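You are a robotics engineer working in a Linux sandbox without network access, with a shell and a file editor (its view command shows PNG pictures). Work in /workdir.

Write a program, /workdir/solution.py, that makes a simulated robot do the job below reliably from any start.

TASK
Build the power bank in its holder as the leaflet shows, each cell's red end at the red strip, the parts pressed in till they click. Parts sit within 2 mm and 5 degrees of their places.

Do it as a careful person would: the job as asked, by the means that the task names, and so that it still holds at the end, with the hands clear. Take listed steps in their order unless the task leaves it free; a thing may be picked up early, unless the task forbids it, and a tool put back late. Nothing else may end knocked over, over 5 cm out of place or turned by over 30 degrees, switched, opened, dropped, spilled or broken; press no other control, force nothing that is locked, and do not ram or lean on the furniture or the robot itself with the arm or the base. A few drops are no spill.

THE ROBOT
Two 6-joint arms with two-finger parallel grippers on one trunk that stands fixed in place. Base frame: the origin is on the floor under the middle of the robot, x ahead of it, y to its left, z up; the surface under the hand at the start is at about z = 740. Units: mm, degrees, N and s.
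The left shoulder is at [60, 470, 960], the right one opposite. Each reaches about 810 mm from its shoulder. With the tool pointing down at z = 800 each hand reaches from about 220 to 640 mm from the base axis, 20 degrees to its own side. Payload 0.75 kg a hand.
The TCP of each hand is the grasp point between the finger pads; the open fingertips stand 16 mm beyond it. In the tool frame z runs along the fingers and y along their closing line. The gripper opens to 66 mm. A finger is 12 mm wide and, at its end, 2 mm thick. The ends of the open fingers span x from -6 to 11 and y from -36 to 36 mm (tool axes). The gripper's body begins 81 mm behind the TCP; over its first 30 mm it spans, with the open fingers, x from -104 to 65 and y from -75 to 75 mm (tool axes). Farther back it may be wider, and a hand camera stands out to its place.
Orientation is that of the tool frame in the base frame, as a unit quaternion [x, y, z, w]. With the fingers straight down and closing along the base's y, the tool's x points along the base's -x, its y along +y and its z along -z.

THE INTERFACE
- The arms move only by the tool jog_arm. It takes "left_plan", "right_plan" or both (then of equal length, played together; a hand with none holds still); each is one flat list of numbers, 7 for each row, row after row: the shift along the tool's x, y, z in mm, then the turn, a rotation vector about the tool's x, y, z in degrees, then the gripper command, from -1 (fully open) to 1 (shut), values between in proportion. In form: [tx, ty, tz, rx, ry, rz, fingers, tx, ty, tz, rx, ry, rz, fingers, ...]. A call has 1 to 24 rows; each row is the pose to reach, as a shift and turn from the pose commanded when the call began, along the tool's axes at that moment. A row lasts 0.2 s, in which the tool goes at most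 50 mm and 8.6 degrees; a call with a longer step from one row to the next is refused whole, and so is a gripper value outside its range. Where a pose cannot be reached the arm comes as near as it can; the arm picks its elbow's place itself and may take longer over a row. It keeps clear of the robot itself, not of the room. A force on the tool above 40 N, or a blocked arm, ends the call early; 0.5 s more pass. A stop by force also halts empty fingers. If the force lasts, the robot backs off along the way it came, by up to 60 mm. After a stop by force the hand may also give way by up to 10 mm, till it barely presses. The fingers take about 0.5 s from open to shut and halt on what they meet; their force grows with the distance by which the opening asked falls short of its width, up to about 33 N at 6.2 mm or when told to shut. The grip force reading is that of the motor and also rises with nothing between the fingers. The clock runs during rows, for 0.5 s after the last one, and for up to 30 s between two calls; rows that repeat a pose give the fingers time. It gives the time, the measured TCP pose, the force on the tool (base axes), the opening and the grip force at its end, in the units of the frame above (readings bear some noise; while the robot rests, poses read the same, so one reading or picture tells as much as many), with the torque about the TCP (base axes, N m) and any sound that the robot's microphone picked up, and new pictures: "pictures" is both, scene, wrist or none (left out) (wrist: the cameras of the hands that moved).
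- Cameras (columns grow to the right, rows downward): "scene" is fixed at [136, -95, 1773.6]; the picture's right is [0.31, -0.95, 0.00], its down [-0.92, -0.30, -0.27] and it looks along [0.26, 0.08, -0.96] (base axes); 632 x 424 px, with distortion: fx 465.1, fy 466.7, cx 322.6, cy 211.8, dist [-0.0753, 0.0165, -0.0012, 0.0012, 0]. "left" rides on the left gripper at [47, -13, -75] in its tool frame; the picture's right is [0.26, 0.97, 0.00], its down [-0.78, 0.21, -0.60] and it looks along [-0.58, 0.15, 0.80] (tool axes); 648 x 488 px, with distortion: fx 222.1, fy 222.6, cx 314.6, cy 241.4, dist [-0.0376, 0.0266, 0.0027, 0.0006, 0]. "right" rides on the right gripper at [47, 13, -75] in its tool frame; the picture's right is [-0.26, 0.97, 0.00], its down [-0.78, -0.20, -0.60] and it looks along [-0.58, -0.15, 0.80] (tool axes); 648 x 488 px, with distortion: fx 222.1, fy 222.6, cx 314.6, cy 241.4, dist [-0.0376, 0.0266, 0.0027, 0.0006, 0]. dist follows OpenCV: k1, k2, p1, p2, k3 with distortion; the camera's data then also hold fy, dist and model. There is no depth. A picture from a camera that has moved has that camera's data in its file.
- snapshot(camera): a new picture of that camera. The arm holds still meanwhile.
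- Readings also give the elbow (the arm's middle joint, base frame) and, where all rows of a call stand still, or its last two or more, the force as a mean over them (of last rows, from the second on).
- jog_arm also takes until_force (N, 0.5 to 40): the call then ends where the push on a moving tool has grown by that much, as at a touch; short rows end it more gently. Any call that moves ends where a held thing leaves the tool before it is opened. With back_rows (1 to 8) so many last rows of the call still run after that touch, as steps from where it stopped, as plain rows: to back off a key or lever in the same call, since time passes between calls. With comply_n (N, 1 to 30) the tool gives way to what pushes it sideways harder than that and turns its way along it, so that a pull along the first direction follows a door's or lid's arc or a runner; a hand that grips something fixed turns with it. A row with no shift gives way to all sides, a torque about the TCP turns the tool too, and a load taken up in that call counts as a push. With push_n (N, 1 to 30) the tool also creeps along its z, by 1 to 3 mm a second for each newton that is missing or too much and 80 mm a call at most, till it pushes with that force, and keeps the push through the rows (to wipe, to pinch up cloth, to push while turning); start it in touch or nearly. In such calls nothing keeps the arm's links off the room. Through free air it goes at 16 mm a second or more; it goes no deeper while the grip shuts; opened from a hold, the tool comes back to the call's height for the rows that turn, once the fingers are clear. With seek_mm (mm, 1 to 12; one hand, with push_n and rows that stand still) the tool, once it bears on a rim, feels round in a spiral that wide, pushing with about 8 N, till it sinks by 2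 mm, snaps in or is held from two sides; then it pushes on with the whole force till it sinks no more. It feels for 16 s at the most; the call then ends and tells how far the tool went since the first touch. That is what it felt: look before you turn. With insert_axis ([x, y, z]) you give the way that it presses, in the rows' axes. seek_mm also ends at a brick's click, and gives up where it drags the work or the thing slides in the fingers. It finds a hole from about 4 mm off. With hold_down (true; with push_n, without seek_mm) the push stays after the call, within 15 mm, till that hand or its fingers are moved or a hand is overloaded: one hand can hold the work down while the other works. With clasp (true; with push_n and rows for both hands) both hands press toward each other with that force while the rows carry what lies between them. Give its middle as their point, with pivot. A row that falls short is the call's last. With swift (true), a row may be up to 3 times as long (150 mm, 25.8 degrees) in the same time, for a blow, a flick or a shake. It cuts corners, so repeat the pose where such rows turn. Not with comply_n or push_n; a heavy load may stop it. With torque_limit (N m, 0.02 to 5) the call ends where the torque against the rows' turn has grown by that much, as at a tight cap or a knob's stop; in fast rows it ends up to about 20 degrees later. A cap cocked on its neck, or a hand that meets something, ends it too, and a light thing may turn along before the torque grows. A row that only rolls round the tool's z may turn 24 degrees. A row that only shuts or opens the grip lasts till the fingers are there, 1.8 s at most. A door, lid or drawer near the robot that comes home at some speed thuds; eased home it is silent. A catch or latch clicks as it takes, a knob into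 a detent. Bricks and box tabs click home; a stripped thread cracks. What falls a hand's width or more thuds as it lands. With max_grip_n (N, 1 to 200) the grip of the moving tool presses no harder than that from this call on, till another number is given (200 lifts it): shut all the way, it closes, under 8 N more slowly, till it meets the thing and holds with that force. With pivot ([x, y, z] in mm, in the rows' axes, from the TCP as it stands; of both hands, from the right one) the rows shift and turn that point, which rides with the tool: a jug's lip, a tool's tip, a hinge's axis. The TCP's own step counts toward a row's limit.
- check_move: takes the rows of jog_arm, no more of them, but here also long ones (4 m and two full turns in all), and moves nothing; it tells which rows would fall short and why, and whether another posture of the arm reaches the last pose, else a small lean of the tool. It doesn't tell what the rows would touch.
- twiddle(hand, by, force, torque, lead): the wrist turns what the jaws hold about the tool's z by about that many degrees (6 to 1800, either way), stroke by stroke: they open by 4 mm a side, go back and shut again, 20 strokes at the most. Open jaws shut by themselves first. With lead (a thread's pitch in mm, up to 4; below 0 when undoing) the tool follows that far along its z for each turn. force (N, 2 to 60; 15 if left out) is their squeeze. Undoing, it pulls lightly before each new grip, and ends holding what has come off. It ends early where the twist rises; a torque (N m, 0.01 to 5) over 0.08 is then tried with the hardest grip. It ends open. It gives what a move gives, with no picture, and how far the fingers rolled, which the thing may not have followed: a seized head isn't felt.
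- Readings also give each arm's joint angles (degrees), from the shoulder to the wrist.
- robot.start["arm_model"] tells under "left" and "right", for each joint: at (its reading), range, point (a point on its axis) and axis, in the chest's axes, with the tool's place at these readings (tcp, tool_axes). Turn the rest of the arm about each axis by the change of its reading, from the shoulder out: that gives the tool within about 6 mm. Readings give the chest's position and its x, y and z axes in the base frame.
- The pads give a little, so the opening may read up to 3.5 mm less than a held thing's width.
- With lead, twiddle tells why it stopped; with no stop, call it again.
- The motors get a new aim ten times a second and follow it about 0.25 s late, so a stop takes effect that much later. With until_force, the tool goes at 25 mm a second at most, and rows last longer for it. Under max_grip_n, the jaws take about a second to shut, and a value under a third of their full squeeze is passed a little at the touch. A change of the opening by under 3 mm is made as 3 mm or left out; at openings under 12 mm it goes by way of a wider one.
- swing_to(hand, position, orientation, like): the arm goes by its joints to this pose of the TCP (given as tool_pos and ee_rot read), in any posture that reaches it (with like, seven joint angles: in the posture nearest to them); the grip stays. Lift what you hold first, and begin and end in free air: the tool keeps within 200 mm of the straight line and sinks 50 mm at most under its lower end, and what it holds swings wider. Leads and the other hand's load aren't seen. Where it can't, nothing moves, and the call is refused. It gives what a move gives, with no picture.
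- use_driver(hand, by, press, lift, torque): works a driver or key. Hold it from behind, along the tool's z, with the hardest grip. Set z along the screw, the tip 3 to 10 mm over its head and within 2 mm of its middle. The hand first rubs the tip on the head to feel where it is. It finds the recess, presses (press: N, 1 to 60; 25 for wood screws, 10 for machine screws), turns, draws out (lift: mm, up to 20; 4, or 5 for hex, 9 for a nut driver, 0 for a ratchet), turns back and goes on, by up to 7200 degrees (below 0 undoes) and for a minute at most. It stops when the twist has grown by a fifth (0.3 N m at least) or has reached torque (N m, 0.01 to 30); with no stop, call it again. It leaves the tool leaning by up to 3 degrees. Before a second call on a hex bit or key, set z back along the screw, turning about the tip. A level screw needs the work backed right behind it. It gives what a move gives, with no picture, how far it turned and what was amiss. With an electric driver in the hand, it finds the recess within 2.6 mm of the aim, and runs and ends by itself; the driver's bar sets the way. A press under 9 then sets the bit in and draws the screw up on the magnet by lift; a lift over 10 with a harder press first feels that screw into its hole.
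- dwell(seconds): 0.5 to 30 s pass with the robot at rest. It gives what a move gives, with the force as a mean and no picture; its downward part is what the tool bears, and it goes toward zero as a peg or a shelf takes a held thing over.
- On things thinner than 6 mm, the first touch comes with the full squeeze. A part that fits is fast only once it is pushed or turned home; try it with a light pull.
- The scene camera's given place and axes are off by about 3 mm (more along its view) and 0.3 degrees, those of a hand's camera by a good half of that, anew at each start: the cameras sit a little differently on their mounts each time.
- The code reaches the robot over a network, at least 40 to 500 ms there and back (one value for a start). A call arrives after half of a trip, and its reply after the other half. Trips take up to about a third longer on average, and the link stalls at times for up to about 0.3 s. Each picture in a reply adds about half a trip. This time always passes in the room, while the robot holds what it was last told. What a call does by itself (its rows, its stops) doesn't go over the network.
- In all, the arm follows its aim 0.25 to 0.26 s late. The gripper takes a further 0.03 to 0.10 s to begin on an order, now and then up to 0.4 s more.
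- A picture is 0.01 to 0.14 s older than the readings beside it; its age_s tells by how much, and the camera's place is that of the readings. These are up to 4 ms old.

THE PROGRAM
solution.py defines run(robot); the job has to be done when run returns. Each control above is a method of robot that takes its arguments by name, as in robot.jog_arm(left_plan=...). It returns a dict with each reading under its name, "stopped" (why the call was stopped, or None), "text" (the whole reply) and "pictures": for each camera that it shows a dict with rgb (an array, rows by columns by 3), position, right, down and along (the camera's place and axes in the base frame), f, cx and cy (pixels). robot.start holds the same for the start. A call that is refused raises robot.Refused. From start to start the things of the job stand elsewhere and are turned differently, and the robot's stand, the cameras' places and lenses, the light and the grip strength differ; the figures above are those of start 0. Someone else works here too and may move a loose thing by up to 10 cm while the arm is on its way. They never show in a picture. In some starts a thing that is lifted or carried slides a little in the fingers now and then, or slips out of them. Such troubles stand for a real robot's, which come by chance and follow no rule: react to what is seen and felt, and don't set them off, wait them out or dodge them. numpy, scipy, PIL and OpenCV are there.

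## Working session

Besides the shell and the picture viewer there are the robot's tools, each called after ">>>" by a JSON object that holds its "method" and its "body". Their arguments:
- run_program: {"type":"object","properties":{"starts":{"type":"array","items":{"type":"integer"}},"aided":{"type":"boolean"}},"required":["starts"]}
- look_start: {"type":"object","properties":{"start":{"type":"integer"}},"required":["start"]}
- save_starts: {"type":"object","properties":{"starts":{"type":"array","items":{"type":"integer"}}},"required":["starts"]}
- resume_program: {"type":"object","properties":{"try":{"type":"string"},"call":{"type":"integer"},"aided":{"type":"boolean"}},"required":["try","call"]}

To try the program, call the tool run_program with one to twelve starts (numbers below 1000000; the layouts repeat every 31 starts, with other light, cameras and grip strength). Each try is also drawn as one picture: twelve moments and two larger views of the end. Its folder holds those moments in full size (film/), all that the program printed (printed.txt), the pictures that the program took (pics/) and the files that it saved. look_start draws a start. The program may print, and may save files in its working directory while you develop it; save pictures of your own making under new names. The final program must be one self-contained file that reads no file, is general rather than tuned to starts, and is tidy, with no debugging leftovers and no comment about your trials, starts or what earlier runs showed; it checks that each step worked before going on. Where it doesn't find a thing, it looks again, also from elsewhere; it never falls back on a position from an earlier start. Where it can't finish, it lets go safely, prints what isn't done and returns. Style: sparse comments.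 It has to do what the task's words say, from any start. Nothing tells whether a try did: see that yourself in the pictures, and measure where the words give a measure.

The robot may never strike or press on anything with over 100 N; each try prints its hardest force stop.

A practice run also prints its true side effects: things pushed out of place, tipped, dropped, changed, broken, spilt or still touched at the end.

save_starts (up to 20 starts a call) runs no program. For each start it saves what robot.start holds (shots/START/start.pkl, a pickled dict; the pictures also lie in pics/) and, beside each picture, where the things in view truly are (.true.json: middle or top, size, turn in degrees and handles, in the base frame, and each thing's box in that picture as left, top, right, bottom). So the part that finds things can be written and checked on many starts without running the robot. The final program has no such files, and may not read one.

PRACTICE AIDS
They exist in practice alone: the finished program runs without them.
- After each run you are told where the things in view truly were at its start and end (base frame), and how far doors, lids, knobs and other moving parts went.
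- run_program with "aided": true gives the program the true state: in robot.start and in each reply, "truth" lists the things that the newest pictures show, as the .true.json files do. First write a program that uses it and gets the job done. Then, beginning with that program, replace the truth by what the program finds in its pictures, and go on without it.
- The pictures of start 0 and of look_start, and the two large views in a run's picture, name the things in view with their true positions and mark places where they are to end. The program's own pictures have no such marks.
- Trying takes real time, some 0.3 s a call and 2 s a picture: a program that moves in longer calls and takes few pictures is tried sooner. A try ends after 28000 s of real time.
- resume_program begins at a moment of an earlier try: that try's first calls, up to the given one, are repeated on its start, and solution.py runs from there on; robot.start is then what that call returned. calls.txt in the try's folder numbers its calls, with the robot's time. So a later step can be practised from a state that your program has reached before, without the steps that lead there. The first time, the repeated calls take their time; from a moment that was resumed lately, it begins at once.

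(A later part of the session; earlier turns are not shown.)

```bash
cd /workdir; cat > /tmp/c.py <<'E'
import json,glob
T={}
for s in range(34):
    seen={}
    for c in ('scene','left','right'):
        for t in json.load(open(f'shots/{s}/pics/000_{c}.true.json'))['things']:
            seen[(t['name'],tuple(t['centre']))]=t
    T[s]=list(seen.values())
names=sorted({t['name'] for s in T for t in T[s]})
print(names)
for n in ['upper shell','charger board','protection board','red contact strip','charge gauge','power button','torch module']+[n for n in names if 'lower' in n or 'hold' in n]:
    print(n)
    out=[]
    for s in T:
        for t in T[s]:
            if t['name']==n: out.append(f"{s}:{[int(x) for x in t['centre']]} y{int(t['yaw'])} t{t['tilt']} z{[int(x) for x in t['foot_top_z']]}")
    print('; '.join(out))
keys=set()
for s in T:
    for t in T[s]: keys|=set(t)
print(keys)
E
python3 /tmp/c.py
```

```text
['charge gauge', 'charger board', 'gold phone', 'lower shell', 'orange pad', 'parts board', 'power button', 'protection board', 'red contact strip', 'round cell', 'rubber cushion', 'stop peg', 'thumb nut', 'torch module', 'upper shell', 'white contact strip']
upper shell
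0:[321, -87, 767] y-102 t0 z[760, 773]; 1:[415, -78, 767] y-81 t0 z[760, 773]; 2:[359, 29, 767] y-95 t0 z[760, 773]; 3:[375, -78, 767] y-98 t0 z[760, 773]; 4:[312, 98, 767] y-92 t0 z[760, 773]; 5:[299, 108, 767] y-95 t0 z[760, 773]; 6:[353, -16, 767] y-87 t0 z[760, 773]; 7:[420, -23, 767] y-81 t0 z[760, 773]; 8:[348, -18, 767] y-98 t0 z[760, 773]; 9:[317, -59, 767] y-87 t0 z[760, 773]; 10:[310, -35, 767] y-92 t0 z[760, 773]; 11:[318, -10, 767] y-94 t0 z[760, 773]; 12:[320, 61, 767] y-104 t0 z[760, 773]; 13:[352, -14, 767] y-90 t0 z[760, 773]; 14:[334, -84, 767] y-92 t0 z[760, 773]; 15:[372, -44, 767] y-95 t0 z[760, 773]; 16:[341, -72, 767] y-97 t0 z[760, 773]; 17:[322, 17, 767] y-107 t0 z[760, 773]; 18:[388, -146, 767] y-71 t0 z[760, 773]; 19:[370, -13, 767] y-82 t0 z[760, 773]; 20:[328, 31, 767] y-108 t0 z[760, 773]; 21:[391, -42, 767] y-86 t0 z[760, 773]; 22:[369, -72, 767] y-111 t0 z[760, 773]; 23:[358, -15, 767] y-112 t0 z[760, 773]; 24:[402, 65, 767] y-90 t0 z[760, 773]; 25:[357, 80, 767] y-80 t0 z[760, 773]; 26:[351, 6, 767] y-75 t0 z[760, 773]; 27:[342, 8, 767] y-94 t0 z[760, 773]; 28:[300, -46, 767] y-86 t0 z[760, 773]; 29:[395, -49, 767] y-98 t0 z[760, 773]; 30:[375, 5, 767] y-125 t0 z[760, 773]; 31:[321, -87, 767] y-102 t0 z[760, 773]; 32:[416, -78, 767] y-81 t0 z[760, 773]; 33:[359, 29, 767] y-95 t0 z[760, 773]
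charger board
0:[424, -354, 759] y-84 t0 z[755, 763]; 1:[518, -333, 759] y-97 t0 z[755, 763]; 2:[625, -267, 759] y-96 t0 z[755, 763]; 3:[609, -315, 759] y-89 t0 z[755, 763]; 4:[493, -219, 759] y-91 t0 z[755, 763]; 5:[483, -207, 759] y-89 t0 z[755, 763]; 6:[592, -305, 759] y-88 t0 z[755, 763]; 7:[473, -317, 759] y-111 t0 z[755, 763]; 8:[561, -335, 759] y-99 t0 z[755, 763]; 9:[517, -329, 759] y-95 t0 z[755, 763]; 10:[521, -291, 759] y-95 t0 z[755, 763]; 11:[558, -254, 759] y-88 t0 z[755, 763]; 12:[542, -205, 759] y-89 t0 z[755, 763]; 13:[613, -294, 759] y-86 t0 z[755, 763]; 14:[557, -258, 759] y-90 t0 z[755, 763]; 15:[546, -298, 759] y-87 t0 z[755, 763]; 16:[563, -297, 759] y-95 t0 z[755, 763]; 17:[496, -270, 759] y-96 t0 z[755, 763]; 18:[641, -398, 759] y-85 t0 z[755, 763]; 19:[532, -314, 759] y-105 t0 z[755, 763]; 20:[512, -273, 759] y-94 t0 z[755, 763]; 21:[492, -303, 759] y-85 t0 z[755, 763]; 22:[602, -286, 759] y-97 t0 z[755, 763]; 23:[563, -295, 759] y-77 t0 z[755, 763]; 24:[558, -223, 759] y-109 t0 z[755, 763]; 25:[555, -180, 759] y-96 t0 z[755, 763]; 26:[534, -248, 759] y-90 t0 z[755, 763]; 27:[523, -324, 759] y-107 t0 z[755, 763]; 28:[494, -334, 759] y-94 t0 z[755, 763]; 29:[490, -330, 759] y-99 t0 z[755, 763]; 30:[558, -280, 759] y-95 t0 z[755, 763]; 31:[424, -354, 759] y-84 t0 z[755, 763]; 32:[518, -333, 759] y-97 t0 z[755, 763]; 33:[625, -267, 759] y-96 t0 z[755, 763]
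protection board
0:[436, -268, 754] y-80 t0 z[746, 763]; 1:[549, -252, 754] y-93 t0 z[746, 763]; 2:[656, -185, 754] y-93 t0 z[746, 763]; 3:[628, -230, 754] y-85 t0 z[746, 763]; 4:[516, -134, 754] y-88 t0 z[746, 763]; 5:[504, -122, 754] y-86 t0 z[746, 763]; 6:[611, -220, 754] y-84 t0 z[746, 763]; 7:[524, -246, 754] y-108 t0 z[746, 763]; 8:[595, -254, 754] y-95 t0 z[746, 763]; 9:[546, -247, 754] y-91 t0 z[746, 763]; 10:[549, -209, 754] y-91 t0 z[746, 763]; 11:[577, -169, 754] y-85 t0 z[746, 763]; 12:[562, -120, 754] y-85 t0 z[746, 763]; 13:[629, -208, 754] y-83 t0 z[746, 763]; 14:[579, -174, 754] y-86 t0 z[746, 763]; 15:[564, -212, 754] y-83 t0 z[746, 763]; 16:[591, -214, 754] y-91 t0 z[746, 763]; 17:[526, -188, 754] y-92 t0 z[746, 763]; 18:[655, -312, 754] y-81 t0 z[746, 763]; 19:[575, -238, 754] y-101 t0 z[746, 763]; 20:[539, -190, 754] y-90 t0 z[746, 763]; 21:[505, -217, 754] y-81 t0 z[746, 763]; 22:[633, -205, 754] y-93 t0 z[746, 763]; 23:[564, -208, 754] y-73 t0 z[746, 763]; 24:[606, -150, 754] y-105 t0 z[746, 763]; 25:[585, -98, 754] y-92 t0 z[746, 763]; 26:[556, -163, 754] y-86 t0 z[746, 763]; 27:[568, -249, 754] y-103 t0 z[746, 763]; 28:[521, -251, 754] y-90 t0 z[746, 763]; 29:[524, -250, 754] y-95 t0 z[746, 763]; 30:[587, -197, 754] y-91 t0 z[746, 763]; 31:[436, -268, 754] y-80 t0 z[746, 763]; 32:[550, -252, 754] y-93 t0 z[746, 763]; 33:[656, -185, 754] y-93 t0 z[746, 763]
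red contact strip
0:[578, 150, 754] y-90 t0 z[746, 763]; 1:[629, 192, 754] y-88 t0 z[746, 763]; 2:[659, 247, 754] y-90 t0 z[746, 763]; 3:[628, 200, 754] y-90 t0 z[746, 763]; 4:[578, 300, 754] y-90 t0 z[746, 763]; 5:[573, 317, 754] y-89 t0 z[746, 763]; 6:[648, 206, 754] y-86 t0 z[746, 763]; 7:[639, 203, 754] y-91 t0 z[746, 763]; 8:[628, 200, 754] y-90 t0 z[746, 763]; 9:[577, 188, 754] y-88 t0 z[746, 763]; 10:[578, 250, 754] y-90 t0 z[746, 763]; 11:[597, 238, 754] y-92 t0 z[746, 763]; 12:[586, 284, 754] y-94 t0 z[746, 763]; 13:[628, 200, 754] y-90 t0 z[746, 763]; 14:[600, 233, 754] y-94 t0 z[746, 763]; 15:[628, 200, 754] y-90 t0 z[746, 763]; 16:[614, 207, 754] y-90 t0 z[746, 763]; 17:[590, 246, 754] y-87 t0 z[746, 763]; 18:[638, 94, 754] y-90 t0 z[746, 763]; 19:[628, 200, 754] y-90 t0 z[746, 763]; 20:[578, 250, 754] y-90 t0 z[746, 763]; 21:[650, 201, 754] y-91 t0 z[746, 763]; 22:[628, 250, 754] y-90 t0 z[746, 763]; 23:[599, 194, 754] y-92 t0 z[746, 763]; 24:[628, 300, 754] y-90 t0 z[746, 763]; 25:[628, 350, 754] y-90 t0 z[746, 763]; 26:[597, 251, 754] y-90 t0 z[746, 763]; 27:[614, 206, 754] y-91 t0 z[746, 763]; 28:[602, 194, 754] y-86 t0 z[746, 763]; 29:[640, 187, 754] y-92 t0 z[746, 763]; 30:[630, 251, 754] y-90 t0 z[746, 763]; 31:[578, 150, 754] y-90 t0 z[746, 763]; 32:[629, 192, 754] y-88 t0 z[746, 763]; 33:[659, 247, 754] y-90 t0 z[746, 763]
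charge gauge
0:[594, -186, 745] y37 t90 z[740, 751]; 1:[393, -233, 751] y-158 t90 z[746, 757]; 2:[409, -277, 745] y-107 t90 z[740, 751]; 3:[644, -74, 745] y-68 t90 z[740, 751]; 4:[390, 98, 745] y4 t90 z[740, 751]; 5:[357, -254, 751] y-84 t90 z[746, 757]; 6:[458, 20, 745] y123 t90 z[740, 751]; 7:[505, -202, 751] y168 t90 z[746, 757]; 8:[362, -150, 745] y-149 t90 z[740, 751]; 9:[432, -317, 751] y-137 t90 z[746, 757]; 10:[390, -58, 745] y26 t90 z[740, 751]; 11:[357, -181, 745] y-161 t90 z[740, 751]; 12:[396, -146, 751] y-179 t90 z[746, 757]; 13:[526, -243, 751] y-131 t90 z[746, 757]; 14:[614, -45, 745] y-160 t90 z[740, 751]; 15:[656, -303, 745] y-123 t90 z[740, 751]; 16:[340, -238, 745] y175 t90 z[740, 751]; 17:[588, -174, 745] y-12 t90 z[740, 751]; 18:[572, -5, 748] y-29 t112 z[740, 756]; 19:[624, -18, 745] y68 t90 z[740, 751]; 20:[595, 28, 745] y111 t90 z[740, 751]; 21:[600, -268, 745] y138 t90 z[740, 751]; 22:[362, -268, 745] y128 t90 z[740, 751]; 23:[326, -271, 745] y-42 t90 z[740, 751]; 24:[408, -209, 751] y165 t81 z[740, 762]; 25:[629, 98, 745] y36 t90 z[740, 751]; 26:[347, -217, 745] y-97 t90 z[740, 751]; 27:[389, -278, 751] y-168 t90 z[746, 757]; 28:[408, -103, 745] y54 t90 z[740, 751]; 29:[696, -348, 745] y-139 t90 z[740, 751]; 30:[642, 64, 745] y-98 t90 z[740, 751]; 31:[594, -186, 745] y37 t90 z[740, 751]; 32:[393, -233, 751] y-158 t90 z[746, 757]; 33:[409, -277, 745] y-107 t90 z[740, 751]
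power button
0:[577, -67, 744] y90 t90 z[740, 749]; 1:[671, -176, 744] y-121 t90 z[740, 749]; 2:[553, -198, 750] y138 t90 z[746, 755]; 3:[645, -171, 744] y98 t90 z[739, 750]; 4:[583, -81, 744] y-124 t90 z[740, 749]; 5:[379, 144, 744] y-172 t90 z[740, 749]; 6:[599, -340, 750] y76 t90 z[745, 756]; 7:[387, -320, 750] y-144 t90 z[746, 755]; 8:[425, 23, 744] y-166 t90 z[740, 749]; 9:[391, 8, 744] y-147 t90 z[740, 749]; 10:[663, -272, 744] y-22 t90 z[740, 749]; 11:[322, -233, 744] y-55 t90 z[740, 749]; 12:[327, -171, 744] y156 t90 z[740, 749]; 13:[347, -236, 744] y-77 t90 z[740, 749]; 14:[465, -321, 744] y-140 t90 z[738, 751]; 15:[635, -259, 744] y107 t90 z[740, 749]; 16:[467, -314, 750] y87 t90 z[746, 755]; 17:[609, -221, 744] y-112 t90 z[740, 749]; 18:[395, -323, 744] y109 t90 z[740, 749]; 19:[604, -180, 744] y73 t90 z[739, 750]; 20:[569, -89, 744] y102 t90 z[740, 749]; 21:[625, 34, 744] y-172 t90 z[740, 749]; 22:[408, 94, 744] y-18 t90 z[740, 749]; 23:[490, -268, 750] y140 t90 z[746, 755]; 24:[343, -99, 744] y-41 t90 z[740, 749]; 25:[552, -71, 750] y177 t90 z[746, 755]; 26:[584, 100, 744] y-166 t90 z[740, 749]; 27:[652, -74, 744] y-40 t90 z[740, 749]; 28:[326, -177, 744] y-148 t90 z[740, 749]; 29:[410, -250, 750] y-35 t90 z[746, 755]; 31:[577, -67, 744] y90 t90 z[740, 749]; 32:[671, -176, 744] y-121 t90 z[740, 749]; 33:[553, -198, 750] y138 t90 z[746, 755]
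torch module
0:[627, -104, 745] y94 t90 z[740, 750]; 1:[338, -197, 745] y87 t90 z[740, 750]; 2:[544, -158, 751] y-173 t90 z[746, 756]; 3:[421, -223, 745] y-37 t90 z[740, 750]; 4:[370, -163, 751] y30 t90 z[746, 756]; 5:[570, -53, 745] y115 t90 z[740, 750]; 6:[457, -202, 751] y28 t90 z[746, 756]; 7:[332, 20, 745] y-50 t90 z[740, 750]; 8:[640, -108, 745] y40 t90 z[740, 750]; 9:[411, -58, 745] y167 t90 z[740, 750]; 10:[316, -267, 745] y-66 t90 z[740, 750]; 11:[389, 33, 745] y169 t90 z[740, 750]; 12:[267, -80, 745] y142 t90 z[740, 750]; 13:[545, -369, 745] y26 t90 z[740, 750]; 14:[605, -336, 745] y50 t90 z[740, 750]; 15:[448, -32, 745] y-57 t90 z[740, 750]; 16:[722, -291, 745] y-68 t90 z[740, 750]; 17:[634, -314, 745] y10 t90 z[740, 750]; 18:[627, -89, 745] y-177 t90 z[740, 750]; 19:[474, -81, 745] y-107 t90 z[740, 750]; 20:[300, -193, 745] y146 t90 z[740, 750]; 21:[660, -144, 745] y8 t90 z[740, 750]; 22:[493, -171, 751] y-130 t90 z[746, 756]; 23:[304, -215, 745] y-137 t90 z[740, 750]; 24:[499, -232, 751] y165 t90 z[746, 756]; 25:[437, -8, 745] y179 t90 z[740, 750]; 26:[297, -301, 745] y131 t90 z[740, 750]; 27:[635, -200, 745] y-176 t90 z[740, 750]; 28:[582, -160, 745] y-75 t90 z[740, 750]; 29:[319, 55, 745] y-165 t90 z[740, 750]; 30:[611, -97, 745] y-49 t90 z[740, 750]; 31:[627, -104, 745] y94 t90 z[740, 750]; 32:[338, -197, 745] y87 t90 z[740, 750]; 33:[544, -158, 751] y-173 t90 z[746, 756]
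lower shell
2:[535, 15, 762] y-90 t0 z[756, 768]; 3:[535, -35, 762] y-90 t0 z[756, 768]; 4:[485, 65, 762] y-90 t0 z[756, 768]; 7:[535, -35, 762] y-90 t0 z[756, 768]; 9:[485, -35, 762] y-90 t0 z[756, 768]; 12:[485, 65, 762] y-90 t0 z[756, 768]; 15:[535, -35, 762] y-90 t0 z[756, 768]; 18:[535, -135, 762] y-90 t0 z[756, 768]; 19:[535, -35, 762] y-90 t0 z[756, 768]; 24:[535, 65, 762] y-90 t0 z[756, 768]; 26:[485, 15, 762] y-90 t0 z[756, 768]; 29:[535, -35, 762] y-90 t0 z[756, 768]
{'yaw', 'name', 'box', 'tilt', 'foot_top_z', 'size', 'centre'}
```

>>> {"method": "look_start", "body": {"start": 4}}

```text
t: 0.0
left_tool_pos: [385.6, 315.0, 1048.6]
left_ee_rot: [0.001, 1.0, 0.004, -0.008]
left_wrist_force: [0.0, -0.8, 0.4]
left_ft_torque: [0.02, 0.03, 0.04]
left_opening: 66.1
left_grip_force: 0.1
left_joint angles: [25.5, 0.9, 0.0, 91.2, -0.1, 89.0, 25.3]
left_elbow: [118.0, 442.2, 1259.0]
right_tool_pos: [344.3, -71.9, 960.4]
right_ee_rot: [-0.003, 1.0, -0.01, -0.007]
right_wrist_force: [-0.3, -0.6, 0.5]
right_ft_torque: [0.03, 0.04, -0.01]
right_opening: 66.1
right_grip_force: 0.0
right_joint angles: [54.5, 28.7, 0.0, 67.9, 0.0, 84.8, 54.1]
right_elbow: [174.2, -310.1, 1195.1]
chest position: [0.0, -0.1, 959.9]
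chest axes: [[1.0, 0.0, 0.0], [0.0, 1.0, 0.0], [0.0, 0.0, 1.0]]
pictures: runs/003_start4/pics/000_scene.png, runs/003_start4/pics/000_right.png, runs/003_start4/pics/000_left.png
```

View /workdir/runs/003_start4/pics/000_scene.png

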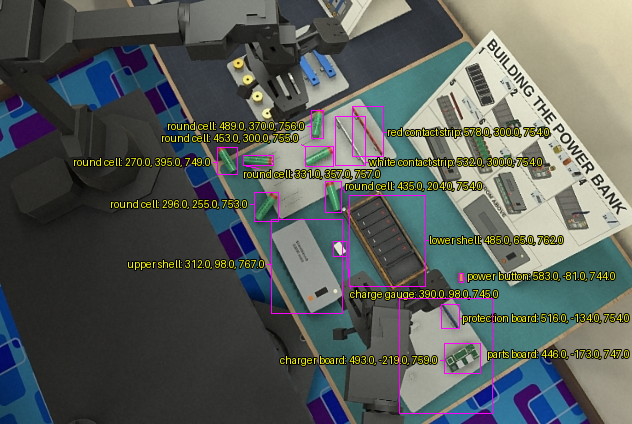

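```bash
cd /workdir; cat > /tmp/c2.py <<'E'
import json,glob
exec(open('/tmp/c.py').read().split('names=')[0])
for n in ['lower shell','parts board']:
  for s in T:
    for t in T[s]:
        if t['name']==n: print(s,t)
for s in range(31):
    print(s,'; '.join(f"{[int(x) for x in t['centre']]} y{int(t['yaw'])} t{t['tilt']}" for t in T[s] if t['name']=='round cell'))
E
python3 /tmp/c2.py | grep -v "lower shell" ; python3 /tmp/c2.py | grep "lower shell" | head -1; python3 - <<'E'
import json
for s in range(34):
    j=json.load(open(f'/workdir/shots/{s}/pics/000_scene.json')); l=json.load(open(f'/workdir/shots/{s}/pics/000_left.json'));r=json.load(open(f'/workdir/shots/{s}/pics/000_right.json'))
    print(s,j['position'],j['f'],l['f'],l['cx'],l['cy'],r['f'])
E
```

```text
1 {'name': 'parts board', 'centre': [511.0, 189.0, 746.0], 'size': [170.0, 300.0, 12.0], 'yaw': -88.0, 'tilt': 0, 'foot_top_z': [740.0, 752.0], 'box': [427, 64, 559, 188]}
2 {'name': 'parts board', 'centre': [359.0, 29.0, 756.0], 'size': [150.0, 60.0, 31.0], 'yaw': -93.0, 'tilt': 0, 'foot_top_z': [740.0, 771.0]}
3 {'name': 'parts board', 'centre': [375.0, -78.0, 756.0], 'size': [150.0, 60.0, 31.0], 'yaw': -96.0, 'tilt': 0, 'foot_top_z': [740.0, 771.0]}
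4 {'name': 'parts board', 'centre': [446.0, -173.0, 747.0], 'size': [170.0, 200.0, 15.0], 'yaw': -88.0, 'tilt': 0, 'foot_top_z': [740.0, 755.0], 'box': [176, 141, 332, 282]}
5 {'name': 'parts board', 'centre': [455.0, 315.0, 746.0], 'size': [170.0, 300.0, 12.0], 'yaw': -89.0, 'tilt': 0, 'foot_top_z': [740.0, 752.0], 'box': [548, -56, 721, 177]}
7 {'name': 'parts board', 'centre': [445.0, -258.0, 747.0], 'size': [170.0, 200.0, 15.0], 'yaw': -108.0, 'tilt': 0, 'foot_top_z': [740.0, 755.0], 'box': [195, 153, 300, 253]}
8 {'name': 'parts board', 'centre': [348.0, -18.0, 756.0], 'size': [150.0, 60.0, 31.0], 'yaw': -96.0, 'tilt': 0, 'foot_top_z': [740.0, 771.0]}
9 {'name': 'parts board', 'centre': [473.0, -280.0, 747.0], 'size': [170.0, 200.0, 15.0], 'yaw': -91.0, 'tilt': 0, 'foot_top_z': [740.0, 755.0], 'box': [147, 121, 309, 259]}
10 {'name': 'parts board', 'centre': [460.0, 250.0, 746.0], 'size': [170.0, 300.0, 12.0], 'yaw': -90.0, 'tilt': 0, 'foot_top_z': [740.0, 752.0], 'box': [522, -28, 712, 182]}
11 {'name': 'parts board', 'centre': [479.0, 242.0, 746.0], 'size': [170.0, 300.0, 12.0], 'yaw': -92.0, 'tilt': 0, 'foot_top_z': [740.0, 752.0], 'box': [465, 22, 659, 181]}
12 {'name': 'parts board', 'centre': [493.0, -162.0, 747.0], 'size': [170.0, 200.0, 15.0], 'yaw': -85.0, 'tilt': 0, 'foot_top_z': [740.0, 755.0], 'box': [208, 176, 350, 301]}
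13 {'name': 'parts board', 'centre': [510.0, 200.0, 746.0], 'size': [170.0, 300.0, 12.0], 'yaw': -90.0, 'tilt': 0, 'foot_top_z': [740.0, 752.0], 'box': [485, 30, 693, 190]}
14 {'name': 'parts board', 'centre': [483.0, 241.0, 746.0], 'size': [170.0, 300.0, 12.0], 'yaw': -94.0, 'tilt': 0, 'foot_top_z': [740.0, 752.0], 'box': [504, -27, 711, 176]}
15 {'name': 'parts board', 'centre': [496.0, -255.0, 747.0], 'size': [170.0, 200.0, 15.0], 'yaw': -83.0, 'tilt': 0, 'foot_top_z': [740.0, 755.0], 'box': [205, 183, 336, 295]}
16 {'name': 'parts board', 'centre': [496.0, 208.0, 746.0], 'size': [170.0, 300.0, 12.0], 'yaw': -90.0, 'tilt': 0, 'foot_top_z': [740.0, 752.0], 'box': [460, 94, 598, 183]}
17 {'name': 'parts board', 'centre': [472.0, 241.0, 746.0], 'size': [170.0, 300.0, 12.0], 'yaw': -87.0, 'tilt': 0, 'foot_top_z': [740.0, 752.0], 'box': [464, 76, 621, 257]}
18 {'name': 'parts board', 'centre': [589.0, -358.0, 747.0], 'size': [170.0, 200.0, 15.0], 'yaw': -81.0, 'tilt': 0, 'foot_top_z': [740.0, 755.0], 'box': [195, 205, 316, 298]}
19 {'name': 'parts board', 'centre': [497.0, -258.0, 747.0], 'size': [170.0, 200.0, 15.0], 'yaw': -101.0, 'tilt': 0, 'foot_top_z': [740.0, 755.0], 'box': [179, 190, 291, 284]}
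20 {'name': 'parts board', 'centre': [460.0, 250.0, 746.0], 'size': [170.0, 300.0, 12.0], 'yaw': -90.0, 'tilt': 0, 'foot_top_z': [740.0, 752.0], 'box': [458, 73, 600, 185]}
22 {'name': 'parts board', 'centre': [510.0, 250.0, 746.0], 'size': [170.0, 300.0, 12.0], 'yaw': -90.0, 'tilt': 0, 'foot_top_z': [740.0, 752.0], 'box': [565, -22, 710, 189]}
24 {'name': 'parts board', 'centre': [527.0, -165.0, 747.0], 'size': [170.0, 200.0, 15.0], 'yaw': -105.0, 'tilt': 0, 'foot_top_z': [740.0, 755.0], 'box': [238, 188, 340, 284]}
25 {'name': 'parts board', 'centre': [512.0, -131.0, 747.0], 'size': [170.0, 200.0, 15.0], 'yaw': -92.0, 'tilt': 0, 'foot_top_z': [740.0, 755.0], 'box': [217, 164, 346, 272]}
25 {'name': 'parts board', 'centre': [510.0, 350.0, 746.0], 'size': [170.0, 300.0, 12.0], 'yaw': -90.0, 'tilt': 0, 'foot_top_z': [740.0, 752.0], 'box': [529, 35, 695, 267]}
26 {'name': 'parts board', 'centre': [486.0, -203.0, 747.0], 'size': [170.0, 200.0, 15.0], 'yaw': -86.0, 'tilt': 0, 'foot_top_z': [740.0, 755.0], 'box': [179, 157, 321, 276]}
27 {'name': 'parts board', 'centre': [496.0, 209.0, 746.0], 'size': [170.0, 300.0, 12.0], 'yaw': -91.0, 'tilt': 0, 'foot_top_z': [740.0, 752.0], 'box': [464, 66, 626, 194]}
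28 {'name': 'parts board', 'centre': [485.0, 186.0, 746.0], 'size': [170.0, 300.0, 12.0], 'yaw': -86.0, 'tilt': 0, 'foot_top_z': [740.0, 752.0], 'box': [497, 23, 698, 189]}
29 {'name': 'parts board', 'centre': [395.0, -49.0, 756.0], 'size': [150.0, 60.0, 31.0], 'yaw': -96.0, 'tilt': 0, 'foot_top_z': [740.0, 771.0]}
31 {'name': 'parts board', 'centre': [460.0, 150.0, 746.0], 'size': [170.0, 300.0, 12.0], 'yaw': -90.0, 'tilt': 0, 'foot_top_z': [740.0, 752.0], 'box': [410, 94, 549, 257]}
32 {'name': 'parts board', 'centre': [511.0, 189.0, 746.0], 'size': [170.0, 300.0, 12.0], 'yaw': -88.0, 'tilt': 0, 'foot_top_z': [740.0, 752.0], 'box': [416, 121, 523, 278]}
33 {'name': 'parts board', 'centre': [541.0, 247.0, 746.0], 'size': [170.0, 300.0, 12.0], 'yaw': -90.0, 'tilt': 0, 'foot_top_z': [740.0, 752.0], 'box': [487, 72, 687, 271]}
0 [286, 220, 753] y79 t9; [376, 128, 757] y56 t3; [281, 99, 749] y-178 t0; [433, 259, 749] y-89 t163; [453, 150, 755] y-90 t3; [398, 47, 749] y-78 t0
1 [322, 288, 749] y17 t0; [406, 186, 755] y92 t3; [326, 115, 749] y-14 t0; [570, 248, 755] y165 t84; [504, 189, 755] y-88 t3; [530, 132, 757] y66 t39
2 [400, 313, 755] y149 t6; [467, 223, 757] y153 t5; [331, 217, 749] y-171 t0; [535, 302, 755] y-90 t3; [534, 248, 755] y-90 t3; [547, 165, 755] y79 t6
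3 [408, 280, 755] y79 t6; [321, 249, 749] y86 t0; [320, 136, 749] y176 t0; [503, 254, 755] y-90 t3; [444, 185, 755] y-65 t41; [502, 89, 749] y-67 t84
4 [331, 357, 757] y-126 t14; [270, 395, 749] y2 t0; [296, 255, 753] y-65 t8; [489, 370, 756] y-39 t4; [453, 300, 755] y-90 t3; [435, 204, 754] y168 t169
5 [315, 386, 755] y179 t6; [350, 314, 755] y91 t3; [408, 205, 752] y-9 t9; [447, 370, 755] y-89 t3; [448, 316, 755] y-89 t3; [449, 262, 755] y91 t3
6 [413, 305, 749] y101 t152; [335, 213, 749] y5 t0; [413, 151, 757] y-136 t59; [520, 253, 755] y-86 t3; [523, 199, 755] y-86 t3; [559, 113, 755] y-176 t12
7 [322, 182, 749] y-146 t0; [416, 207, 755] y89 t3; [416, 124, 755] y104 t6; [515, 259, 755] y-91 t3; [514, 205, 755] y-91 t3; [530, 100, 752] y130 t141
8 [334, 251, 752] y-127 t6; [405, 200, 755] y90 t3; [334, 157, 749] y-27 t0; [503, 254, 755] y-90 t3; [503, 200, 755] y-90 t3; [515, 112, 755] y27 t74
9 [278, 281, 749] y-27 t0; [292, 143, 753] y-104 t170; [322, 35, 749] y91 t49; [450, 237, 755] y-88 t3; [452, 183, 755] y-88 t3; [513, 143, 755] y-155 t96
10 [409, 308, 755] y167 t163; [355, 250, 755] y90 t3; [335, 105, 749] y102 t0; [453, 304, 755] y-90 t3; [474, 248, 757] y67 t17; [470, 147, 752] y-62 t5
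11 [376, 299, 755] y-92 t3; [374, 245, 755] y88 t3; [291, 283, 749] y-177 t0; [474, 297, 755] y-92 t3; [472, 243, 755] y-92 t3; [400, 51, 749] y88 t91
12 [304, 354, 753] y-107 t10; [443, 273, 755] y-106 t118; [238, 204, 749] y34 t163; [466, 348, 755] y-94 t3; [462, 294, 755] y-94 t3; [506, 225, 755] y165 t6
13 [322, 276, 749] y49 t0; [405, 200, 755] y90 t3; [362, 145, 755] y99 t6; [470, 311, 749] y-89 t124; [518, 195, 757] y66 t6; [488, 106, 754] y53 t87
14 [382, 303, 755] y-94 t3; [297, 304, 749] y-172 t0; [282, 165, 749] y49 t0; [491, 287, 757] y-121 t6; [476, 242, 755] y-94 t3; [450, 189, 757] y31 t6
15 [318, 248, 749] y51 t51; [317, 195, 749] y-45 t0; [405, 146, 755] y-90 t3; [453, 260, 755] y-156 t6; [503, 200, 755] y-90 t3; [434, 55, 749] y66 t95
16 [351, 268, 755] y-52 t6; [353, 181, 756] y-59 t5; [415, 84, 749] y83 t0; [489, 262, 755] y-90 t3; [489, 208, 755] y-90 t3; [489, 154, 755] y90 t3
17 [279, 391, 749] y-79 t155; [368, 283, 757] y160 t6; [289, 185, 749] y-3 t0; [450, 341, 753] y-53 t55; [465, 241, 755] y-87 t3; [515, 175, 755] y-1 t6
18 [320, 115, 749] y60 t30; [321, 66, 749] y133 t0; [326, -8, 749] y-88 t0; [510, 209, 749] y-94 t148; [454, 107, 755] y17 t140; [447, 38, 755] y-178 t6
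19 [319, 236, 749] y88 t0; [290, 102, 749] y46 t174; [478, 79, 749] y108 t173; [510, 305, 749] y102 t133; [503, 200, 755] y-90 t3; [503, 146, 755] y90 t3
20 [332, 436, 749] y-113 t104; [355, 250, 755] y90 t3; [259, 271, 749] y177 t0; [453, 304, 755] y-90 t3; [453, 250, 755] y-90 t3; [397, 158, 754] y-178 t30
21 [401, 288, 755] y105 t6; [341, 202, 749] y173 t0; [319, 17, 749] y175 t0; [526, 258, 755] y-91 t3; [535, 142, 757] y71 t17; [464, 67, 749] y-6 t0
22 [405, 304, 755] y-90 t3; [342, 243, 753] y119 t7; [309, 198, 749] y127 t96; [503, 304, 755] y-90 t3; [489, 215, 755] y-82 t161; [453, 79, 749] y180 t0
23 [295, 318, 749] y144 t176; [376, 200, 755] y88 t3; [345, 139, 755] y-170 t6; [490, 293, 753] y114 t86; [474, 198, 755] y-92 t3; [515, 142, 755] y-160 t6
24 [320, 461, 749] y-46 t178; [333, 264, 749] y-167 t0; [417, 156, 749] y68 t101; [503, 354, 755] y-90 t3; [503, 300, 755] y-90 t3; [503, 246, 755] y90 t3
25 [326, 438, 749] y-23 t0; [364, 358, 755] y-120 t5; [330, 268, 752] y108 t9; [513, 446, 753] y-124 t155; [503, 350, 755] y-90 t3; [373, 187, 749] y-135 t106
26 [313, 306, 753] y88 t7; [316, 247, 753] y81 t10; [433, 136, 749] y142 t8; [472, 306, 755] y-90 t3; [472, 252, 755] y-90 t3; [482, 196, 757] y106 t45
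27 [308, 230, 749] y-11 t0; [444, 206, 755] y18 t96; [284, 96, 749] y40 t110; [460, 271, 755] y152 t2; [489, 209, 755] y-91 t3; [468, 98, 749] y62 t129
28 [280, 271, 749] y-177 t0; [363, 177, 755] y94 t39; [281, 162, 749] y163 t0; [431, 245, 755] y-168 t169; [545, 158, 755] y2 t58; [374, 9, 749] y176 t0
29 [420, 250, 755] y-92 t3; [326, 236, 749] y-76 t0; [325, 169, 749] y-162 t0; [574, 279, 754] y-168 t116; [515, 192, 755] y-92 t3; [510, 92, 752] y122 t58
30 [390, 446, 749] y76 t32; [349, 236, 753] y139 t86; [366, 136, 749] y-88 t0; [461, 312, 755] y3 t6; [544, 264, 755] y169 t6; [463, 203, 756] y-104 t39
2 {'name': 'lower shell', 'centre': [535.0, 15.0, 762.0], 'size': [184.0, 78.0, 12.0], 'yaw': -90.0, 'tilt': 0, 'foot_top_z': [756.0, 768.0], 'box': [337, 212, 411, 259]}
0 [136.0, -95.0, 1773.6] 465.1 222.1 314.6 241.4 222.1
1 [316.3, -789.9, 1366.8] 501.7 222.1 314.6 241.4 222.1
2 [106.8, -713.4, 1236.8] 496.2 222.1 314.6 241.4 222.1
3 [240.9, 698.9, 1374.9] 458.2 222.1 314.6 241.4 222.1
4 [263.7, -56.8, 1758.0] 481.4 222.1 314.6 241.4 222.1
5 [264.4, -217.8, 1737.3] 412.7 222.1 314.6 241.4 222.1
6 [149.2, 273.3, 1917.5] 452.6 222.1 314.6 241.4 222.1
7 [258.9, -126.1, 1775.3] 435.8 222.1 314.6 241.4 222.1
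8 [-3.2, -1033.6, 1519.5] 535.8 222.1 314.6 241.4 222.1
9 [247.0, -65.9, 1802.7] 490.0 222.1 314.6 241.4 222.1
10 [100.5, -123.5, 1752.3] 511.8 222.1 314.6 241.4 222.1
11 [262.4, -20.5, 1749.1] 532.9 222.1 314.6 241.4 222.1
12 [91.8, -143.6, 1743.7] 484.5 222.1 314.6 241.4 222.1
13 [211.6, -274.0, 1776.9] 486.7 222.1 314.6 241.4 222.1
14 [138.0, -163.3, 1752.7] 478.1 222.1 314.6 241.4 222.1
15 [102.3, -55.9, 1746.9] 518.4 222.1 314.6 241.4 222.1
16 [23.3, -707.5, 1365.9] 535.8 222.1 314.6 241.4 222.1
17 [-67.7, -191.7, 2118.9] 535.8 222.1 314.6 241.4 222.1
18 [211.2, -249.0, 1781.6] 484.2 222.1 314.6 241.4 222.1
19 [170.5, 69.0, 1796.4] 389.3 222.1 314.6 241.4 222.1
20 [178.7, -122.8, 1786.8] 421.6 222.1 314.6 241.4 222.1
21 [46.3, -295.7, 2029.6] 535.8 222.1 314.6 241.4 222.1
22 [322.2, -255.5, 1734.6] 389.7 222.1 314.6 241.4 222.1
23 [276.3, -153.1, 1767.3] 419.2 222.1 314.6 241.4 222.1
24 [266.4, -27.8, 1791.2] 501.0 222.1 314.6 241.4 222.1
25 [250.0, 69.2, 1797.4] 464.6 222.1 314.6 241.4 222.1
26 [-259.7, -801.5, 2182.5] 535.8 222.1 314.6 241.4 222.1
27 [182.5, 385.0, 2075.9] 485.6 222.1 314.6 241.4 222.1
28 [90.3, -194.7, 1775.0] 478.5 222.1 314.6 241.4 222.1
29 [222.3, -777.3, 1380.4] 523.5 222.1 314.6 241.4 222.1
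30 [-51.4, -216.6, 2236.2] 535.8 222.1 314.6 241.4 222.1
31 [37.2, -192.9, 1731.0] 495.3 222.1 314.6 241.4 222.1
32 [211.4, -103.1, 1797.6] 426.9 222.1 314.6 241.4 222.1
33 [329.5, 328.3, 1739.1] 390.5 222.1 314.6 241.4 222.1
```

```bash
cd /workdir; mkdir -p dev; cat > dev/base0.py <<'E'
import numpy as np, cv2, pickle, os, time
from scipy.spatial.transform import Rotation as Rot
DOWN=np.diag([-1.,1.,-1.])
def rz(a): return Rot.from_euler('z',a,degrees=True).as_matrix()
def ry(a): return Rot.from_euler('y',a,degrees=True).as_matrix()
def rx(a): return Rot.from_euler('x',a,degrees=True).as_matrix()
class Arm:
    def __init__(s,robot,side):
        s.r=robot; s.side=side; s.read(robot.start); s.cp=s.p.copy(); s.cR=s.R.copy(); s.g=-1.
    def read(s,r):
        s.last=r; s.p=np.array(r[s.side+'_tool_pos'],float); s.R=Rot.from_quat(r[s.side+'_ee_rot']).as_matrix()
    def go(s,p,R=None,g=None,step=40,astep=8,hold=0,**kw):
        p=np.array(p,float); R=s.cR if R is None else R
        if g is not None: s.g=g
        while True:
            d=s.cR.T@(p-s.cp); w=Rot.from_matrix(s.cR.T@R).as_rotvec(degrees=True)
            n=max(1,int(np.ceil(max(np.linalg.norm(d)/step,np.linalg.norm(w)/astep))))
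            m=min(n,24-hold); rows=[]
            for i in range(1,m+1): rows+= [*(d*i/n),*(w*i/n),s.g]
            k=dict(kw)
            if m<n: k['pictures']='none'
            else: rows+=rows[-7:]*hold
            r=s.r.jog_arm(**{s.side+'_plan':[float(x) for x in rows]},**k)
            s.cp=s.cp+s.cR@d*m/n; s.cR=s.cR@Rot.from_rotvec(w*m/n,degrees=True).as_matrix()
            s.read(r)
            if m==n or r['stopped']: return r
E
cat > dev/e1.py <<'E'
def run(robot):
    print(os.getcwd(), os.listdir('.'))
    R=Arm(robot,'right'); L=Arm(robot,'left')
    L.go([330,420,1050],DOWN,pictures='none')
    def shot(p,Rm,**k):
        t=time.time()
        r=R.go(p,Rm,pictures='wrist',hold=1,**k)
        print(p,'->',R.p,Rot.from_matrix(Rm.T@R.R).as_rotvec(degrees=True).round(2),r['stopped'],r['t'],time.time()-t)
        return r
    r=shot([450,60,950],DOWN); print(r['text']); print(r.keys()); print(r.get('truth'))
    for y in (150,60,-30):
      for x,z in ((620,930),(585,850)):
        shot([x,y,z],ry(-25)@DOWN)
    shot([485,65,900],DOWN)
    shot([485,65,830],DOWN)
    shot([485,0,810],DOWN)
    shot([485,65,810],ry(30)@DOWN)
    shot([485,0,810],ry(30)@DOWN)
    shot([485,0,820],rz(90)@DOWN)
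    shot([485,0,820],rz(-90)@DOWN)
    shot([490,-200,820],DOWN)
    shot([490,-200,820],DOWN,g=1)
E
cat dev/base0.py dev/e1.py > solution.py
```

```text
(no output)
```

>>> {"method": "run_program", "body": {"starts": [4], "aided": true}}

```text
start 4: the program ran to its end; ended at 38 s after 17 calls; force stops 0; side effects: none; picture: runs/004_start4/film.png
truly, at the start (base frame, mm): red contact strip middle [578.0, 300.0, 754.0], turned -90.0 degrees; white contact strip middle [532.0, 300.0, 754.0], turned -90.0 degrees; protection board middle [516.0, -134.0, 754.0], turned -88.0 degrees; round cell middle [331.0, 357.0, 757.0], turned -126.0 degrees; round cell middle [270.0, 395.0, 749.0], turned 2.0 degrees; round cell middle [296.0, 255.0, 753.0], turned -65.0 degrees; round cell middle [489.0, 370.0, 756.0], turned -39.0 degrees; round cell middle [453.0, 300.0, 755.0], turned -90.0 degrees; round cell middle [435.0, 204.0, 754.0], turned 168.0 degrees; charger board middle [493.0, -219.0, 759.0], turned -91.0 degrees; charge gauge middle [390.0, 98.0, 745.0], turned 4.0 degrees; power button middle [583.0, -81.0, 744.0], turned -124.0 degrees; torch module middle [370.0, -163.0, 751.0], turned 30.0 degrees; upper shell middle [312.0, 98.0, 767.0], turned -92.0 degrees; parts board middle [446.0, -173.0, 747.0], turned -88.0 degrees; lower shell middle [485.0, 65.0, 762.0], turned -90.0 degrees
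truly, at the end (base frame, mm): red contact strip middle [578.0, 300.0, 754.0], turned -90.0 degrees; white contact strip middle [532.0, 300.0, 754.0], turned -90.0 degrees; protection board middle [516.0, -134.0, 754.0], turned -88.0 degrees; round cell middle [331.0, 357.0, 757.0], turned -126.0 degrees; round cell middle [270.0, 395.0, 749.0], turned 2.0 degrees; round cell middle [296.0, 255.0, 753.0], turned -65.0 degrees; round cell middle [489.0, 370.0, 756.0], turned -39.0 degrees; round cell middle [453.0, 300.0, 755.0], turned -90.0 degrees; round cell middle [435.0, 204.0, 754.0], turned 168.0 degrees; charger board middle [493.0, -219.0, 759.0], turned -91.0 degrees; charge gauge middle [390.0, 98.0, 745.0], turned 4.0 degrees; power button middle [583.0, -81.0, 744.0], turned -124.0 degrees; torch module middle [370.0, -163.0, 751.0], turned 30.0 degrees; upper shell middle [312.0, 98.0, 767.0], turned -92.0 degrees; thumb nut middle [400.0, 445.0, 758.0], turned -90.0 degrees; thumb nut middle [400.0, 495.0, 758.0], turned -90.0 degrees
lt': 3, 'foot_top_z': [746.0, 765.0]}, {'name': 'round cell', 'centre': [435.0, 204.0, 754.0], 'size': [18.0, 65.0, 18.0], 'yaw': 168.0, 'tilt': 169, 'foot_top_z': [739.0, 768.0]}, {'name': 'charger board', 'centre': [493.0, -219.0, 759.0], 'size': [30.0, 66.0, 8.0], 'yaw': -91.0, 'tilt': 0, 'foot_top_z': [755.0, 763.0]}, {'name': 'charge gauge', 'centre': [390.0, 98.0, 745.0], 'size': [11.0, 26.0, 16.0], 'yaw': 4.0, 'tilt': 90, 'foot_top_z': [740.0, 751.0]}, {'name': 'power button', 'centre': [583.0, -81.0, 744.0], 'size': [9.0, 9.0, 17.0], 'yaw': -124.0, 'tilt': 90, 'foot_top_z': [740.0, 749.0]}, {'name': 'torch module', 'centre': [370.0, -163.0, 751.0], 'size': [12.0, 10.0, 14.0], 'yaw': 30.0, 'tilt': 90, 'foot_top_z':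 [746.0, 756.0]}, {'name': 'upper shell', 'centre': [312.0, 98.0, 767.0], 'size': [184.0, 78.0, 13.0], 'yaw': -92.0, 'tilt': 0, 'foot_top_z': [760.0, 773.0]}, {'name': 'lower shell', 'centre': [485.0, 65.0, 762.0], 'size': [184.0, 78.0, 12.0], 'yaw': -90.0, 'tilt': 0, 'foot_top_z': [756.0, 768.0]}, {'name': 'parts board', 'centre': [446.0, -173.0, 747.0], 'size': [170.0, 200.0, 15.0], 'yaw': -88.0, 'tilt': 0, 'foot_top_z': [740.0, 755.0]}]
[620, 150, 930] -> [395.7  -5.5 956.8] [ 0.04 24.77 -0.36] None 4.0 0.916619062423706
[585, 150, 850] -> [329.7 -11.8 883.1] [ 1.91 25.91 -1.01] None 5.9 1.176971197128296
[620, 60, 930] -> [398.4 -96.5 948.2] [ 0.76 25.34 -0.29] None 7.9 1.2152702808380127
[585, 60, 850] -> [334.5 -97.3 892.2] [ 0.71 25.34 -0.51] None 9.7 1.1417932510375977
[620, -30, 930] -> [ 392.8 -188.2  947.5] [ 0.97 26.15 -0.45] None 11.7 1.170152187347412
[585, -30, 850] -> [ 334.5 -187.2  899. ] [ 0.26 25.23 -0.41] None 13.4 1.317051649093628
[485, 65, 900] -> [259.8 -97.9 985.6] [ 0.35 24.49 -0.12] None 15.4 1.281315803527832
[485, 65, 830] -> [236.3 -92.3 925.3] [-0.12 24.24  0.23] None 17.0 1.0604817867279053
[485, 0, 810] -> [ 223.8 -155.2  898.8] [ 0.69 25.07  0.  ] None 18.7 1.1531808376312256
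[485, 65, 810] -> [223.8 -93.  904. ] [ 0.51 24.26 -0.1 ] None 20.7 1.4957659244537354
[485, 0, 810] -> [ 226.6 -154.2  902.6] [ 0.72 25.28  0.43] None 22.3 1.1383721828460693
[485, 0, 820] -> [ 231.2 -157.4  911.8] [-25.16   0.49   0.49] None 25.9 1.9411511421203613
[485, 0, 820] -> [ 229.4 -159.2  912.2] [25.07 -0.57 -0.24] None 31.8 3.184863567352295
[490, -200, 820] -> [ 232.7 -355.   912.8] [-0.23 24.82 -0.23] None 35.4 1.976362705230713
[490, -200, 820] -> [ 232.7 -355.5  913.3] [-0.35 24.71 -0.35] None 37.2 1.1598286628723145
```

```bash
cd /workdir; ls runs/004_start4 runs/004_start4/pics | head -60; cut -c1-900 runs/004_start4/printed.txt | head -40; cut -c1-300 runs/004_start4/calls.txt
```

```text
runs/004_start4:
calls.txt
film
film.png
pics
printed.txt
solution.py

runs/004_start4/pics:
000_left.json
000_left.png
000_right.json
000_right.png
000_scene.json
000_scene.png
002_right.json
002_right.png
003_right.json
003_right.png
004_right.json
004_right.png
006_right.json
006_right.png
007_right.json
007_right.png
008_right.json
008_right.png
010_right.json
010_right.png
011_right.json
011_right.png
012_right.json
012_right.png
014_right.json
014_right.png
015_right.json
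015_right.png
016_right.json
016_right.png
018_right.json
018_right.png
019_right.json
019_right.png
021_right.json
021_right.png
022_right.json
022_right.png
/workdir/runs/004_start4 ['.link', 'solution.py', 'printed.txt', 'pics']
[450, 60, 950] -> [394.2  -6.1 957.3] [ 0.23  0.23 -0.34] None 2.8 1.1317799091339111
t: 2.8
left_tool_pos: [329.8, 415.0, 1050.5]
left_ee_rot: [0.001, 1.0, 0.0, 0.0]
left_wrist_force: [6.9, -1.8, 3.4]
left_ft_torque: [-0.02, 0.11, 0.11]
left_opening: 66.1
left_grip_force: 0.1
left_joint angles: [11.5, -15.8, 0.0, 108.5, 0.0, 87.3, 11.4]
left_elbow: [35.9, 475.1, 1265.2]
right_tool_pos: [394.2, -6.1, 957.3]
right_ee_rot: [-0.003, 1.0, -0.002, -0.002]
right_wrist_force: [-2.7, -2.7, 0.7]
right_ft_torque: [0.03, -0.1, -0.12]
right_opening: 66.1
right_grip_force: 0.1
right_joint angles: [54.2, 58.7, 0.0, 13.5, 0.1, 108.2, 53.9]
right_elbow: [228.1, -237.0, 1065.1]
right hand out of reach, approached as far as the arm can: row 3 (row 3: the arm is stretched; short by 18.0 mm and 0.0 degrees)
right joints allow a turn about the tool's z of: [120.0, -220.0]
chest position: [0.0, -0.1, 959.9]
chest axes: [[1.0, 0.0, 0.0], [0.0, 1.0, 0.0], [0.0, 0.0, 1.0]]
dict_keys(['stopped', 'text', 't', 'left_tool_pos', 'left_ee_rot', 'left_wrist_force', 'left_ft_torque', 'left_opening', 'left_grip_force', 'left_joint angles', 'left_elbow', 'right_tool_pos', 'right_ee_rot', 'right_wrist_force', 'right_ft_torque', 'right_opening', 'right_grip_force', 'right_joint angles', 'right_elbow', 'right hand out of reach, approached as far as the arm can', "right joints allow a turn about the tool's z of", 'chest position', 'chest axes', 'truth', 'pictures'])
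[{'name': 'red contact strip', 'centre': [578.0, 300.0, 754.0], 'size': [130.0, 2.0, 17.0], 'yaw': -90.0, 'tilt': 0, 'foot_top_z': [746.0, 763.0]}, {'name': 'white contact strip', 'centre': [532.0, 300.0, 754.0], 'size': [130.0, 2.0, 17.0], 'yaw': -90.0, 'tilt': 0, 'foot_top_z': [746.0, 763.0]}, {'name': 'protection board', 'centre': [516.0, -134.0, 754.0], 'size': [60.0, 3.0, 17.0], 'yaw': -88.0, 'tilt': 0, 'foot_top_z': [746.0, 763.0]}, {'name': 'round cell', 'centre': [331.0, 357.0, 757.0], 'size': [18.0, 65.0, 18.0], 'yaw': -126.0, 'tilt': 14, 'foot_top_z': [744.0, 770.0]}, {'name': 'round cell', 'centre': [270.0, 395.0, 749.0], 'size': [18.0, 65.0, 18.0], 'yaw': 2.0, 'tilt': 0, 'foot_top_z': [740.0, 758.0]}, {'name': 'round cell', 'centre': [296.0, 255.0, 753.0], 'size': [18.0, 65.0, 18.0], 'yaw': -65.0, 'tilt': 8, 'foot_top_z': [740.0, 767.0]}, {'name': 'round cell', 'centre': [489
[620, 150, 930] -> [395.7  -5.5 956.8] [ 0.04 24.77 -0.36] None 4.0 0.916619062423706
[585, 150, 850] -> [329.7 -11.8 883.1] [ 1.91 25.91 -1.01] None 5.9 1.176971197128296
[620, 60, 930] -> [398.4 -96.5 948.2] [ 0.76 25.34 -0.29] None 7.9 1.2152702808380127
[585, 60, 850] -> [334.5 -97.3 892.2] [ 0.71 25.34 -0.51] None 9.7 1.1417932510375977
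[620, -30, 930] -> [ 392.8 -188.2  947.5] [ 0.97 26.15 -0.45] None 11.7 1.170152187347412
[585, -30, 850] -> [ 334.5 -187.2  899. ] [ 0.26 25.23 -0.41] None 13.4 1.317051649093628
[485, 65, 900] -> [259.8 -97.9 985.6] [ 0.35 24.49 -0.12] None 15.4 1.281315803527832
[485, 65, 830] -> [236.3 -92.3 925.3] [-0.12 24.24  0.23] None 17.0 1.0604817867279053
[485, 0, 810] -> [ 223.8 -155.2  898.8] [ 0.69 25.07  0.  ] None 18.7 1.1531808376312256
[485, 65, 810] -> [223.8 -93.  904. ] [ 0.51 24.26 -0.1 ] None 20.7 1.4957659244537354
[485, 0, 810] -> [ 226.6 -154.2  902.6] [ 0.72 25.28  0.43] None 22.3 1.1383721828460693
[485, 0, 820] -> [ 231.2 -157.4  911.8] [-25.16   0.49   0.49] None 25.9 1.9411511421203613
[485, 0, 820] -> [ 229.4 -159.2  912.2] [25.07 -0.57 -0.24] None 31.8 3.184863567352295
[490, -200, 820] -> [ 232.7 -355.   912.8] [-0.23 24.82 -0.23] None 35.4 1.976362705230713
[490, -200, 820] -> [ 232.7 -355.5  913.3] [-0.35 24.71 -0.35] None 37.2 1.1598286628723145
1 1.3 s jog_arm
2 2.8 s jog_arm
3 4.0 s jog_arm
4 5.9 s jog_arm
5 7.9 s jog_arm
6 9.7 s jog_arm
7 11.7 s jog_arm
8 13.4 s jog_arm
9 15.4 s jog_arm
10 17.0 s jog_arm
11 18.7 s jog_arm
12 20.7 s jog_arm
13 22.3 s jog_arm
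14 25.9 s jog_arm
15 31.8 s jog_arm
16 35.4 s jog_arm
17 37.2 s jog_arm
```

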